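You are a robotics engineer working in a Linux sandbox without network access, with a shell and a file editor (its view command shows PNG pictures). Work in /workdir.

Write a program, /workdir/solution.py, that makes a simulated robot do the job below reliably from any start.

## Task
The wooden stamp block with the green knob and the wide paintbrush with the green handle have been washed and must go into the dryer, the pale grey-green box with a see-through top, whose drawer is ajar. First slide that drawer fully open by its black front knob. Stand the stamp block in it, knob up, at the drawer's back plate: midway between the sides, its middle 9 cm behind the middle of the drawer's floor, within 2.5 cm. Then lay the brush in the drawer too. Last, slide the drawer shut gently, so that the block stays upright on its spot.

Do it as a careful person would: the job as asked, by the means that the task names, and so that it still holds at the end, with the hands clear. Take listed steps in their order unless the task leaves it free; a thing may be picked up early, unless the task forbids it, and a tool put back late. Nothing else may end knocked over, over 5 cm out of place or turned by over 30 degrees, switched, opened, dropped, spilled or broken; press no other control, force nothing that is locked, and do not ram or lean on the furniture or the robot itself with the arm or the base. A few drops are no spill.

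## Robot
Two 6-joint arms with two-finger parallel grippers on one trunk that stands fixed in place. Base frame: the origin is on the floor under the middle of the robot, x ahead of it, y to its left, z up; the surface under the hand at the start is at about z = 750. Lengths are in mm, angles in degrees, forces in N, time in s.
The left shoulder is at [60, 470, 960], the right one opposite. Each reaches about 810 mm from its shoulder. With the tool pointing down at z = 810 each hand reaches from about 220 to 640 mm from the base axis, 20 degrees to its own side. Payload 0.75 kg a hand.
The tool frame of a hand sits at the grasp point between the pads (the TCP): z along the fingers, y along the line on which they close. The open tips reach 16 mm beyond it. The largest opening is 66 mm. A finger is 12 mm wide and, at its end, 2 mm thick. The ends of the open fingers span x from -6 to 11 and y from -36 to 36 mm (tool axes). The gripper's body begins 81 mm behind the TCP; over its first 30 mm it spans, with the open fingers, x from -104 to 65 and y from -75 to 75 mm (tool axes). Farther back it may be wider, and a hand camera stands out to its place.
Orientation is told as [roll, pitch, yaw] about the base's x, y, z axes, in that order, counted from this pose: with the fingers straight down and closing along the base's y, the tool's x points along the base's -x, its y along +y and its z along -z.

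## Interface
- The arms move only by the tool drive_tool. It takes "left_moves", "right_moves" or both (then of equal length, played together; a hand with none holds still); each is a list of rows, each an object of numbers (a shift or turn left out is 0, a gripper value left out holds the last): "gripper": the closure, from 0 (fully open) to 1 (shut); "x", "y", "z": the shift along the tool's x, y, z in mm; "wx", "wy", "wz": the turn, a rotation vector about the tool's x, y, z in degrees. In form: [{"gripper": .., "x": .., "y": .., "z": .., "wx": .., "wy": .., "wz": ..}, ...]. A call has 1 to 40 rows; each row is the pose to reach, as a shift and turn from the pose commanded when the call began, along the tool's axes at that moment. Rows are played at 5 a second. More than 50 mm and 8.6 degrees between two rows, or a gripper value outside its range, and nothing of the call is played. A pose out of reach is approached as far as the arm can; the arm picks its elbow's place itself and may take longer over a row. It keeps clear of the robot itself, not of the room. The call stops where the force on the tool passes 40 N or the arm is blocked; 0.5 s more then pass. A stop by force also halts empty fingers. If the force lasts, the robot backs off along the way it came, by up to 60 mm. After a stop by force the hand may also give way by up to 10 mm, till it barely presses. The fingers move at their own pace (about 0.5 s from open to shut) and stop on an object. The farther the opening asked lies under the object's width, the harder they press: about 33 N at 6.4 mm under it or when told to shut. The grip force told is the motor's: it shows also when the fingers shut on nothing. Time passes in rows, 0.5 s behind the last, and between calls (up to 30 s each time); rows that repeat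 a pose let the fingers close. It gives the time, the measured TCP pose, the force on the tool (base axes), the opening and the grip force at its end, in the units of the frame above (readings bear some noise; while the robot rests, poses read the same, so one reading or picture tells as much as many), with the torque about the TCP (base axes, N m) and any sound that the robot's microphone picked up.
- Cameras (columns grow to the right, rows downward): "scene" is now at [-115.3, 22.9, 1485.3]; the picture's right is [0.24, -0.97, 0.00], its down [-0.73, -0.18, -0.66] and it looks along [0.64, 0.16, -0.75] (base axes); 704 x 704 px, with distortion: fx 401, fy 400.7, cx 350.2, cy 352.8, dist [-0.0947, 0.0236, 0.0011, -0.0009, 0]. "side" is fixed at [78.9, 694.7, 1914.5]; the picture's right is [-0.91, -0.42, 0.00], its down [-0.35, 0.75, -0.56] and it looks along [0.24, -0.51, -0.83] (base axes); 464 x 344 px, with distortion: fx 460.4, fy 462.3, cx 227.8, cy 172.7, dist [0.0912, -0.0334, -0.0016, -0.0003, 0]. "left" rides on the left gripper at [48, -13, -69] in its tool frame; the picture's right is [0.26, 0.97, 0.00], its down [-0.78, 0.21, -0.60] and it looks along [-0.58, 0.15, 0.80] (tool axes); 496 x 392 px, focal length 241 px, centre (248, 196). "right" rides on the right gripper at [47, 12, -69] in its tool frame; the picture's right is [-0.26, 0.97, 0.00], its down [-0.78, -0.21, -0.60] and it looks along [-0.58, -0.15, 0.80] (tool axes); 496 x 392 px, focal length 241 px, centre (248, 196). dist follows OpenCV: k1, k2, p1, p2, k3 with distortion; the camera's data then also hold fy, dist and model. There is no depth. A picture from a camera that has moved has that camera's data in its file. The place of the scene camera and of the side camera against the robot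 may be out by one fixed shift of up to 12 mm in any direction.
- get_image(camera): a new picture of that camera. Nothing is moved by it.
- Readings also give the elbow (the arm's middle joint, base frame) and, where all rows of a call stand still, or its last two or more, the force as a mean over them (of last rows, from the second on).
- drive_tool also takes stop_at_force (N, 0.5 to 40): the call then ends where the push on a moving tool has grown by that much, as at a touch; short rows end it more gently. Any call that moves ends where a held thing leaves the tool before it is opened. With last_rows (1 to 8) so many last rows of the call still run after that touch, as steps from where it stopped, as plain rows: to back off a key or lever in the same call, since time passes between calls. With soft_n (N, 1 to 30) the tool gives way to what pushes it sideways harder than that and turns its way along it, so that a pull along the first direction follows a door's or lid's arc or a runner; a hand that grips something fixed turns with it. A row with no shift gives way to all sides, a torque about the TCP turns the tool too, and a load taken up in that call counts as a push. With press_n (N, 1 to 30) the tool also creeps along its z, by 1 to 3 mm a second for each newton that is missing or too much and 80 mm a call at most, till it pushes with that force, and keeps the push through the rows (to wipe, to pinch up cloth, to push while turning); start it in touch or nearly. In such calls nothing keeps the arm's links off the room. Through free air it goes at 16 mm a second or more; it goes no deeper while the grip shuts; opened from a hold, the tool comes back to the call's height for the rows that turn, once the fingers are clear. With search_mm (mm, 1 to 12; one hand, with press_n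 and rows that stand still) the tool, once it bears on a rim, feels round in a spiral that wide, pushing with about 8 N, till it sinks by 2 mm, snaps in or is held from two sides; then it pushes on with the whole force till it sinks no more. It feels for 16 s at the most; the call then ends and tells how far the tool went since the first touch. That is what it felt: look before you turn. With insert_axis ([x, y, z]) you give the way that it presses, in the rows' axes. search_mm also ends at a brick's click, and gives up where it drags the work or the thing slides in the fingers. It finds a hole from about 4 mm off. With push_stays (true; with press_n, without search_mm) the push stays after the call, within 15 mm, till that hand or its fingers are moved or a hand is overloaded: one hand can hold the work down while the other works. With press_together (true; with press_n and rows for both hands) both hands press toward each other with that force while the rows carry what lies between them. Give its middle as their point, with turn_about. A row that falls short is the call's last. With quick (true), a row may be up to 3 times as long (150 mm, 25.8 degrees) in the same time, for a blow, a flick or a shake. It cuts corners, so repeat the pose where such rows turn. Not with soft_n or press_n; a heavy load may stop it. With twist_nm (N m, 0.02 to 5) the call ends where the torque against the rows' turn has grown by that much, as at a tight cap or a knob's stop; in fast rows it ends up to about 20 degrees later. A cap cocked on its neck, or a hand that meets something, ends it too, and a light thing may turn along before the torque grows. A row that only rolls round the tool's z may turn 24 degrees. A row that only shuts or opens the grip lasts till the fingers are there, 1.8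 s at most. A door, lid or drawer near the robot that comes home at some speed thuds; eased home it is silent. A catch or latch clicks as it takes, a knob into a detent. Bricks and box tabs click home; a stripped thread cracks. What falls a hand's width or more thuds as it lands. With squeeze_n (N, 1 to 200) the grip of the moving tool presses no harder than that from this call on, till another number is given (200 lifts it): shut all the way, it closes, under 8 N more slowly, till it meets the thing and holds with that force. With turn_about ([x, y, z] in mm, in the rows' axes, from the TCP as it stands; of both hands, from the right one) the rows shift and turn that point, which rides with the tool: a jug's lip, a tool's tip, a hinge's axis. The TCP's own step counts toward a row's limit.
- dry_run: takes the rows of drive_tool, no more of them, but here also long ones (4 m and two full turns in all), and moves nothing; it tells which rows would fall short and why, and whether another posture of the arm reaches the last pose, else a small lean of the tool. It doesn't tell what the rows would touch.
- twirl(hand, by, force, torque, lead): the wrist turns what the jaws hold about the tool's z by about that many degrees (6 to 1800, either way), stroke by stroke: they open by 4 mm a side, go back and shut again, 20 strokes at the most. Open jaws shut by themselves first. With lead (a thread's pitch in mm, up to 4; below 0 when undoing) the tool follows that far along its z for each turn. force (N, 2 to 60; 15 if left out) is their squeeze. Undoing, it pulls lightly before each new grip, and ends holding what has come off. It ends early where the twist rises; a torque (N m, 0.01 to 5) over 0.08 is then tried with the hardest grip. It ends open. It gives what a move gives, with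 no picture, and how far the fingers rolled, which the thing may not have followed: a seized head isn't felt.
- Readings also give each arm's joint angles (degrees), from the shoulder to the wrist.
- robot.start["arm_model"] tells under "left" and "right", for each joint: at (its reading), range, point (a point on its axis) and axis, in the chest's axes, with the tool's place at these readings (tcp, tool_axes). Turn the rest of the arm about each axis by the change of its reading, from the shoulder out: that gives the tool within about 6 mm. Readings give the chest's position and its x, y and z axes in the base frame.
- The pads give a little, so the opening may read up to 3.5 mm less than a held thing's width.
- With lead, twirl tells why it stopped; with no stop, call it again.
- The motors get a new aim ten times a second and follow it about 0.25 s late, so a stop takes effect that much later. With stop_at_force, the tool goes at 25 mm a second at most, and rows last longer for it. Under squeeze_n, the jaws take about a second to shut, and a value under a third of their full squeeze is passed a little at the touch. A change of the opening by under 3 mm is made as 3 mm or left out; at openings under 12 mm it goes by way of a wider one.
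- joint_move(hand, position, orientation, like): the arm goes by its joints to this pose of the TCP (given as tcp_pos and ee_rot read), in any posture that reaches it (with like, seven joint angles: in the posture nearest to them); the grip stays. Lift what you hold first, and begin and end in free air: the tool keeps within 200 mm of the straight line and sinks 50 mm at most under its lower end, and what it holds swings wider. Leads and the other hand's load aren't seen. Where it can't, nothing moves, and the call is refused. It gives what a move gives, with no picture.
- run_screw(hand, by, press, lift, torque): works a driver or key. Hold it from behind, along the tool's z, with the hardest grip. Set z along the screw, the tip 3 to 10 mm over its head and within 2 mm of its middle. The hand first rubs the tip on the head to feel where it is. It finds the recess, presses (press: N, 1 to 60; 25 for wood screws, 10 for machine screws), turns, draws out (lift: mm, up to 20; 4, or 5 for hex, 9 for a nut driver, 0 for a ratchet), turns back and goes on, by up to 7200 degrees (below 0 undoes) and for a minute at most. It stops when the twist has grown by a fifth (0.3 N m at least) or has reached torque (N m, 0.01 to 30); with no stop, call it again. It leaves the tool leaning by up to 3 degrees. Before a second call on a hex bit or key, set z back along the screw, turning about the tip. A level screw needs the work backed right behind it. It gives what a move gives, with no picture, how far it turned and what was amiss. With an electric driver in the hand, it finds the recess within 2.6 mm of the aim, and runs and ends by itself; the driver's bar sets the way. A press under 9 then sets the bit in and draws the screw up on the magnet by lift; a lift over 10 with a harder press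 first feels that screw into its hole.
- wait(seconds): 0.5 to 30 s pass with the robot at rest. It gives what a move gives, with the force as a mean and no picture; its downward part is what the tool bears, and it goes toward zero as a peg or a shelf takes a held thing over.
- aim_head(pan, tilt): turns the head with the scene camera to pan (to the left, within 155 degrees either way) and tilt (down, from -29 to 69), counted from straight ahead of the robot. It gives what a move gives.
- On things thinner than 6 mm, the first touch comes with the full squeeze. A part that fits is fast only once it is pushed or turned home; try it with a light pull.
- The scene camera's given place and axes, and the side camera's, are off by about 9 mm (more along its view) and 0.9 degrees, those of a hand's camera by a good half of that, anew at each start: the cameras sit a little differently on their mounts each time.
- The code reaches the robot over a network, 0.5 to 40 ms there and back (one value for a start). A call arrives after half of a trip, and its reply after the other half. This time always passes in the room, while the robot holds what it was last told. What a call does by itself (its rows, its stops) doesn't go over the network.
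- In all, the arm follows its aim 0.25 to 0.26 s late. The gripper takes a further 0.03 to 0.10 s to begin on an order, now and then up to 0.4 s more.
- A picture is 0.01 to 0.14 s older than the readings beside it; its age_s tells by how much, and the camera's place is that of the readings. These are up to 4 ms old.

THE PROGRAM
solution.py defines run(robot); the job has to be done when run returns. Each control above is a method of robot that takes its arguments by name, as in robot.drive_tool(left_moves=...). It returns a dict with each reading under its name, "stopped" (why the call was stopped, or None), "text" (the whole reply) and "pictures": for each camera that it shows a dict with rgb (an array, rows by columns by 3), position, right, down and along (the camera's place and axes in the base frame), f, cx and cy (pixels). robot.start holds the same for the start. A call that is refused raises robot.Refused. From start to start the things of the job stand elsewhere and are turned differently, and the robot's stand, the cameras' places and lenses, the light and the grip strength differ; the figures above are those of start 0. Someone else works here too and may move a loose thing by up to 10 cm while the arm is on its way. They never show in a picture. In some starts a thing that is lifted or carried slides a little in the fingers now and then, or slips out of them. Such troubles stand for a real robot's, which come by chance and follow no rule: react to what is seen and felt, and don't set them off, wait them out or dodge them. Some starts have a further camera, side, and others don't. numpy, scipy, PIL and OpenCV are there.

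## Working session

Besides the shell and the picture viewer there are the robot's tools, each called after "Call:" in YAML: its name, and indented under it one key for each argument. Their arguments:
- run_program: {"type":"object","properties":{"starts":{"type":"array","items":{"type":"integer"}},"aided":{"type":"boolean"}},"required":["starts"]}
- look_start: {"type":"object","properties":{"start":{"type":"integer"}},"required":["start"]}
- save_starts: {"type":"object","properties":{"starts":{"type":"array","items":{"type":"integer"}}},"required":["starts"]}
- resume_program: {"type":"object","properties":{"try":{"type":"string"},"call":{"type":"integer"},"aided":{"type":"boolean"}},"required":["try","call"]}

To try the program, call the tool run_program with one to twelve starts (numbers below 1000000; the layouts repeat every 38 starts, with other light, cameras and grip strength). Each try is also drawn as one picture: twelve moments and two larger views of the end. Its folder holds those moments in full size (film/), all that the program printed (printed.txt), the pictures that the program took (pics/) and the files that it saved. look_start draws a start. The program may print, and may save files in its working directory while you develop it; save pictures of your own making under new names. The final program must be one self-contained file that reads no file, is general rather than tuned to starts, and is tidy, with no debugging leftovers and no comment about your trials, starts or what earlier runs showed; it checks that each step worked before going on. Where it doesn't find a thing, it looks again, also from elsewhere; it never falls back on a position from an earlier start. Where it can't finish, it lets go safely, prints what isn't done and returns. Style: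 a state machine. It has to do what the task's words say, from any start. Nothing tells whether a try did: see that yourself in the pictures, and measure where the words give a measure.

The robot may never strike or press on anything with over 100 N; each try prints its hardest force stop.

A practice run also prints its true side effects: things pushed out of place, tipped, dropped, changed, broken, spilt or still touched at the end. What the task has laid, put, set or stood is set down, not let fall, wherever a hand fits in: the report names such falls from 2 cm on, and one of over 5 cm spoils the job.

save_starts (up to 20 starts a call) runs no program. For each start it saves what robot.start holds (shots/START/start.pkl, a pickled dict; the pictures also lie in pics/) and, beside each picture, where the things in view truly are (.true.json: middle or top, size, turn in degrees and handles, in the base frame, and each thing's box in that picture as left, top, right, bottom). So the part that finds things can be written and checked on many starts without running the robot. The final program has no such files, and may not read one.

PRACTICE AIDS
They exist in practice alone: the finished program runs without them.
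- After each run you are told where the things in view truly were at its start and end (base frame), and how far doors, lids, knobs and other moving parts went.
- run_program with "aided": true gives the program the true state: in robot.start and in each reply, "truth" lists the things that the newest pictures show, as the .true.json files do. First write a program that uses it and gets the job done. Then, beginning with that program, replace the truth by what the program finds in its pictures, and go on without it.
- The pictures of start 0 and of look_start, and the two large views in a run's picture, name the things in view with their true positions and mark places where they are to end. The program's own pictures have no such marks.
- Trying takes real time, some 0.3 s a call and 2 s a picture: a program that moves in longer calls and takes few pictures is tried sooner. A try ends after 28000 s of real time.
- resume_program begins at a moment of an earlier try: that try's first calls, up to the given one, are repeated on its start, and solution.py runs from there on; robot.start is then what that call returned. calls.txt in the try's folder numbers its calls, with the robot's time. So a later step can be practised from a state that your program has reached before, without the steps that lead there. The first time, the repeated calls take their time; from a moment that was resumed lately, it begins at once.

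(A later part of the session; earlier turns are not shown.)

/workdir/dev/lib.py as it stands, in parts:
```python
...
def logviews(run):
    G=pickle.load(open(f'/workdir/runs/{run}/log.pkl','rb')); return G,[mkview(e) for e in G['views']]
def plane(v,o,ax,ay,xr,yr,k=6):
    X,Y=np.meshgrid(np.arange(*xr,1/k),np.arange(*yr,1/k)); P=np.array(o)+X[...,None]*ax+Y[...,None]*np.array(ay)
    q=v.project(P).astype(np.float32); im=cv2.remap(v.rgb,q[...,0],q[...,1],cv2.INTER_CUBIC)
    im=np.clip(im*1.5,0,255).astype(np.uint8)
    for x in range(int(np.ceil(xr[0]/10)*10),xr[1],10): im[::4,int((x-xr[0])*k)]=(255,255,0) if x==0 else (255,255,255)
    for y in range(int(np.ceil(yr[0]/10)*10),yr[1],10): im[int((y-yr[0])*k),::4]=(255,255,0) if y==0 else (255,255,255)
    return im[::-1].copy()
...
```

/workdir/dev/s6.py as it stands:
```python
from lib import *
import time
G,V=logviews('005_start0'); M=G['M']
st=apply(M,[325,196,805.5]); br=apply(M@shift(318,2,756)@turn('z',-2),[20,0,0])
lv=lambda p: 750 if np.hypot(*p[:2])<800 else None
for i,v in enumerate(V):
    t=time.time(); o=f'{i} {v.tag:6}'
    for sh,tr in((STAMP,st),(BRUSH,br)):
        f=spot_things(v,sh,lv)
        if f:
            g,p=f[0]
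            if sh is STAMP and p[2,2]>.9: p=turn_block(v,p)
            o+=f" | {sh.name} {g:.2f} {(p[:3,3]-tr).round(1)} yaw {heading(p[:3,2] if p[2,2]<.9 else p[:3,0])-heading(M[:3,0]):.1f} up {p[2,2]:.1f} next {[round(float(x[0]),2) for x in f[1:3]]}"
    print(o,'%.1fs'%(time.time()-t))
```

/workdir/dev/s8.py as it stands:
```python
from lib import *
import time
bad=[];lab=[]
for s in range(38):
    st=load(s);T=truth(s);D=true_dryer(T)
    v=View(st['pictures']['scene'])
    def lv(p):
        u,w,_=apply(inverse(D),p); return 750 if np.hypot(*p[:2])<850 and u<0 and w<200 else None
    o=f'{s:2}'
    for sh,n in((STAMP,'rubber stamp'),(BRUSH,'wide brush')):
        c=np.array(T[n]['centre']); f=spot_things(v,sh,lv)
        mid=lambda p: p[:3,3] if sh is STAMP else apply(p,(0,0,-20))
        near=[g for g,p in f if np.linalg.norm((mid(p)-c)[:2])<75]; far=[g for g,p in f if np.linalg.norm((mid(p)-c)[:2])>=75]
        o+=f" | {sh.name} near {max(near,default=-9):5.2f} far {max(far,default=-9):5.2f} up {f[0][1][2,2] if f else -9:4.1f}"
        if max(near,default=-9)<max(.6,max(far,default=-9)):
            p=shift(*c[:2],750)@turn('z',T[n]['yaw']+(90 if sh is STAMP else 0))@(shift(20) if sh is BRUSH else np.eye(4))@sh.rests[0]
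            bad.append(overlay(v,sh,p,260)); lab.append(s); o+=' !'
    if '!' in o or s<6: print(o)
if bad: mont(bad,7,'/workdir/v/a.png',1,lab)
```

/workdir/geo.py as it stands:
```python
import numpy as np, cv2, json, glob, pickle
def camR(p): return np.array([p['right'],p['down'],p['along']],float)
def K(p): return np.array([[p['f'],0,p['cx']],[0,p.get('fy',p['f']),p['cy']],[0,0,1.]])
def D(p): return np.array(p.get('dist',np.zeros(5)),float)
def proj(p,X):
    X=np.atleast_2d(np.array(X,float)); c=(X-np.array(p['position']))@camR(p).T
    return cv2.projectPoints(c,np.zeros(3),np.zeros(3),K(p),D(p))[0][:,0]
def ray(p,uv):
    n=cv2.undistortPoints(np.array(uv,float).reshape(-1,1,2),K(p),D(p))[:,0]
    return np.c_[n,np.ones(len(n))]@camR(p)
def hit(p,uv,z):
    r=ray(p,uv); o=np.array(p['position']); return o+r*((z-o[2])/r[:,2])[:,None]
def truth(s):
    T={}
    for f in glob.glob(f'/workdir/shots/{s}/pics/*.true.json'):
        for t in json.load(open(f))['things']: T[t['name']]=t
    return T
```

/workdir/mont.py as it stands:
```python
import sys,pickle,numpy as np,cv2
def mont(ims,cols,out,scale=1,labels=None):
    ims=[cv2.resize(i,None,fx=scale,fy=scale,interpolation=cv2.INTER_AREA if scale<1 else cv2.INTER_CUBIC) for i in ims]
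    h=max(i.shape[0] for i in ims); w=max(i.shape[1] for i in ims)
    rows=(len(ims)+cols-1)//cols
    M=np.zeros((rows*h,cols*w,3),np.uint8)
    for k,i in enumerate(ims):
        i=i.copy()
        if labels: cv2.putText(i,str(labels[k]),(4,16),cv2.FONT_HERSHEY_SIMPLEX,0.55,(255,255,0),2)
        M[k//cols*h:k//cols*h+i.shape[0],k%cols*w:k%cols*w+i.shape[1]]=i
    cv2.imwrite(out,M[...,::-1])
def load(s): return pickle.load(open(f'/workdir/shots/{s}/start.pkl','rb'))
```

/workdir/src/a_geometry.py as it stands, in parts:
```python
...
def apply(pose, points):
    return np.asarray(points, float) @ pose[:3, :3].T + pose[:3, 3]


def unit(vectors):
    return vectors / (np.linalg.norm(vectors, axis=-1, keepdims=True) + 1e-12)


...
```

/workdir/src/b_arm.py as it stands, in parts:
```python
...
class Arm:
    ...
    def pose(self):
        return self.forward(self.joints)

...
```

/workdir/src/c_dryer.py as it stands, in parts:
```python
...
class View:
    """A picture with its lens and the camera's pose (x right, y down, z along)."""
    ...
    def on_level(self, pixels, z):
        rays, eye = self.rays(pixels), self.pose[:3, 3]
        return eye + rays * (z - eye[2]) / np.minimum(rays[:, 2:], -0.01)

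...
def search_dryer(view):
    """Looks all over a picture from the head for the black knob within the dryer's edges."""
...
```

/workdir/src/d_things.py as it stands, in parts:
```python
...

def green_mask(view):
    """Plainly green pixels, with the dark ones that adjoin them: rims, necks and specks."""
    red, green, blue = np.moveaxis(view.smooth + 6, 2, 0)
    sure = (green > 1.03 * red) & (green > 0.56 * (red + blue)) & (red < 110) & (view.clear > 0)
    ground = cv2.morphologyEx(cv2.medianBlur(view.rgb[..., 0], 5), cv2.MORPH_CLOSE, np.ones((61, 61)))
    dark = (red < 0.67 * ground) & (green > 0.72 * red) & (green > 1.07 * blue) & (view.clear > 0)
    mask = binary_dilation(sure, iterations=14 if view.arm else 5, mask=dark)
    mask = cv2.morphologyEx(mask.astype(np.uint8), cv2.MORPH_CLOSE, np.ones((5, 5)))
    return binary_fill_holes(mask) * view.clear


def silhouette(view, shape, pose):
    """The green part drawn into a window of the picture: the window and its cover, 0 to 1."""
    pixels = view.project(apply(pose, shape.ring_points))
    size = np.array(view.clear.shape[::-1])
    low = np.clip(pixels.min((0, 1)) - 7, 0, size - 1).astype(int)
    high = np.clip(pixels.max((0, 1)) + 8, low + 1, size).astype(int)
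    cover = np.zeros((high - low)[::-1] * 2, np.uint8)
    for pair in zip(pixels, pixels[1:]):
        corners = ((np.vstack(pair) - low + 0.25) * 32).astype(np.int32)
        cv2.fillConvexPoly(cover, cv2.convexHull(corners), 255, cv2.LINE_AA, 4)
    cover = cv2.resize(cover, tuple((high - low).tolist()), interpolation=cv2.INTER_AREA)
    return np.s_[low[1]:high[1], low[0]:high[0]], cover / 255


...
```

View /workdir/v/a.png

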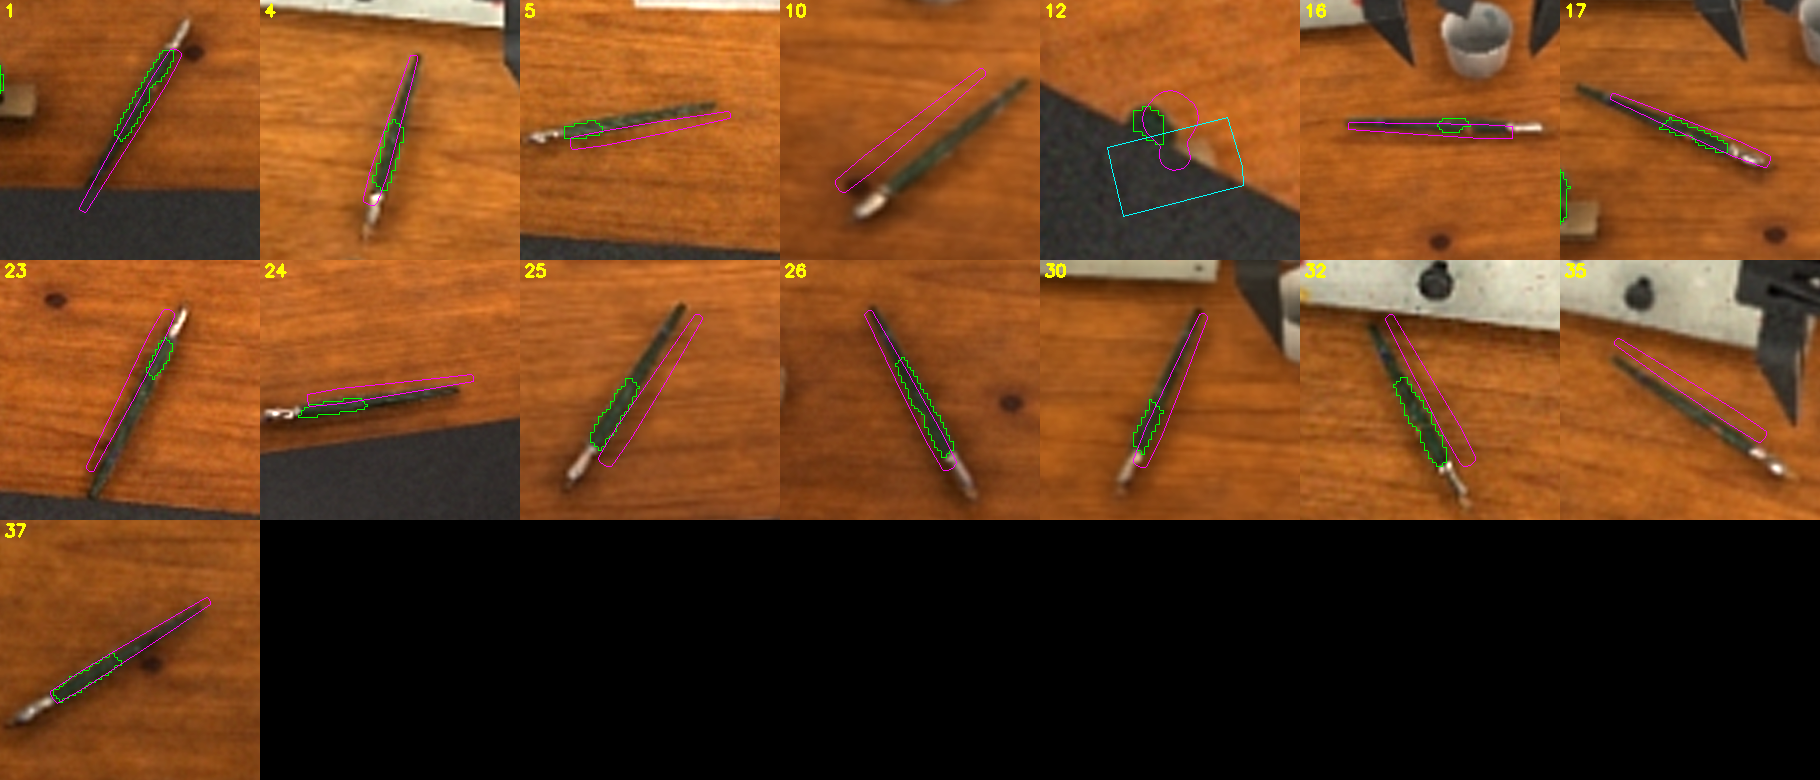

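```bash
cd /workdir && python3 - <<'EOF'
p='src/d_things.py'
s=open(p).read()
i=s.index("def green_mask"); j=s.index("def silhouette")
s=s[:i]+'''def green_mask(view):
    """Plainly green pixels, with the dark ones that adjoin them: rims, necks and specks."""
    colours = view.smooth + 6
    greys = colours[np.ptp(colours, axis=2) < 0.22 * colours.max(2)]
    red, green, blue = np.moveaxis(colours / np.median(greys / greys[:, :1], axis=0), 2, 0)
    ground = cv2.morphologyEx(cv2.medianBlur(view.rgb[..., 0], 5), cv2.MORPH_CLOSE, np.ones((61, 61)))
    dark = (red < 0.67 * ground) & (green > 0.72 * red) & (green > 1.07 * blue)
    plain = (green > 1.08 * red) & (green > 0.57 * (red + blue)) & (red < 110)
    faint = dark & (green > 0.545 * (red + blue))
    mask = binary_dilation((plain if view.arm else plain | faint) & (view.clear > 0),
                           iterations=14 if view.arm else 6, mask=dark & (view.clear > 0))
    mask = cv2.morphologyEx(mask.astype(np.uint8), cv2.MORPH_CLOSE, np.ones((5, 5)))
    return binary_fill_holes(mask) * view.clear


'''+s[j:]
open(p,'w').write(s)
EOF
cd dev; python3 s8.py;  python3 s6.py | cut -c1-170
```

```text
 0 | stamp near  1.02 far  0.48 up  1.0 | brush near  0.97 far  0.29 up  0.0
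 1 | stamp near  1.00 far  0.76 up  1.0 | brush near  0.82 far  0.31 up  0.0
 2 | stamp near  1.00 far  0.82 up -0.4 | brush near  0.73 far  0.37 up  0.0
 3 | stamp near  1.00 far  0.80 up  1.0 | brush near  0.81 far  0.34 up  0.0
 4 | stamp near  1.01 far  0.78 up  1.0 | brush near  0.90 far  0.32 up  0.0
 5 | stamp near  0.98 far  0.81 up -0.4 | brush near  0.74 far  0.39 up  0.0
10 | stamp near  0.98 far  0.87 up  1.0 | brush near  0.52 far  0.34 up  0.0 !
12 | stamp near  0.28 far  0.83 up -0.0 ! | brush near  0.85 far  0.29 up  0.0
0 park   | stamp 1.00 [ 1.  -0.7 -0. ] yaw 173.6 up 1.0 next [0.98, 0.87] | brush 0.96 [ 1.   1.2 -0.2] yaw -1.8 up 0.0 next [0.87, 0.27] 0.8s
1 tour   0.1s
2 tour   | stamp 0.59 [  29.  -190.7  -43. ] yaw -11.8 up -0.0 next [0.56, 0.55] | brush 0.91 [-1.8  0.1 -0.2] yaw -1.0 up 0.0 next [0.0] 0.2s
3 tour   | stamp 0.61 [ -29.9 -180.5  -44.2] yaw 179.7 up -0.4 next [0.55, 0.54] | brush 0.99 [-5.1 -0.  -0.2] yaw -3.0 up 0.0 next [0.89] 0.2s
4 tour   | stamp 0.05 [ 473.  -283.3   -0. ] yaw 156.7 up 1.0 next [] 0.2s
5 tour   0.1s
6 stamp  | stamp 1.03 [ 1.4 -0.1 -0. ] yaw 177.9 up 1.0 next [0.42, 0.14] | brush -0.03 [ 28.5 199.7  -0.2] yaw -170.9 up 0.0 next [-0.19] 0.3s
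7 stamp  | stamp 1.04 [ 0.2 -0.9 -0. ] yaw 179.4 up 1.0 next [0.47, 0.43] | brush 0.99 [-2.7 -0.6 -0.2] yaw -2.1 up 0.0 next [0.06, 0.0] 0.3s
8 stamp  | stamp 0.82 [ 3.  -2.1 -0. ] yaw 0.5 up 1.0 next [0.2, 0.09] | brush -0.03 [ -0.2 146.7  -0.2] yaw 102.1 up 0.0 next [-0.28] 0.3s
9 stamp  | stamp 1.00 [ 0.3  0.1 -0. ] yaw 179.7 up 1.0 next [0.16, 0.16] | brush -0.00 [  6.1 185.5  -0.2] yaw 136.3 up 0.0 next [-0.12] 0.3s
10 brush  | stamp 0.44 [ -10.1 -193.7  -43. ] yaw 0.2 up -0.0 next [0.42, 0.41] | brush 0.91 [-3.1  0.4 -0.2] yaw -2.2 up 0.0 next [0.6] 0.3s
11 brush  | stamp 0.40 [  18.3 -193.3  -43. ] yaw -8.6 up -0.0 next [0.39, 0.38] | brush 0.96 [-1.4  1.  -0.2] yaw -2.1 up 0.0 next [0.59, 0.2] 0.3s
12 brush  | stamp 0.36 [  18.3 -191.8  -43. ] yaw -9.3 up -0.0 next [0.35, 0.34] | brush 0.92 [ 0.5  1.2 -0.2] yaw -2.1 up 0.0 next [0.56] 0.2s
13 brush  | stamp 0.44 [  -9.6 -192.2  -43. ] yaw -5.6 up -0.0 next [0.42, 0.42] | brush 0.91 [-1.3  1.  -0.2] yaw -2.4 up 0.0 next [0.66] 0.2s
14 knob   0.1s
15 knob   0.1s
```

```bash
cd /workdir/dev; cat > s5.py <<'EOF'
from lib import *
G,V=logviews('005_start0'); D=G['dryer']
ims=[]
o=apply(D,(-50,0,58))
for i in (15,14,7):
    ax=D[:3,0]; d=unit(o-V[i].pose[:3,3]); ims.append(plane(V[i],o,ax,unit(np.cross(d,ax)),(-45,10),(-25,25),10))
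cv2.imwrite('/workdir/v/a.png',np.hstack(ims)[...,::-1])
for s,px in((27,[(388,408),(640,220),(250,250)]),(36,[(310,425),(645,212)]),(12,[(420,467),(700,378),(225,370)])):
    v=View(load(s)['pictures']['scene']); g=search_dryer(v); v.pose=g.pose
    print(s,v.on_level(px,0)[:,:2].round().tolist())
r=pickle.load(open('/workdir/runs/005_start0/log.pkl','rb'))
EOF
python3 s5.py; grep -n "get_image" -A3 ../runs/005_start0/calls.txt | head -8
```

```text
27 [[-452.0, 159.0], [-445.0, -1193.0], [248.0, 143.0]]
36 [[-429.0, 151.0], [-465.0, -1146.0]]
12 [[-472.0, -195.0], [-469.0, -972.0], [-122.0, 155.0]]
3:3 7.9 s get_image
4-4 15.4 s drive_tool
5:5 15.4 s get_image
6-6 20.2 s drive_tool
7:7 20.2 s get_image
8-8 23.7 s drive_tool
9:9 23.7 s get_image
10-10 29.9 s drive_tool
```

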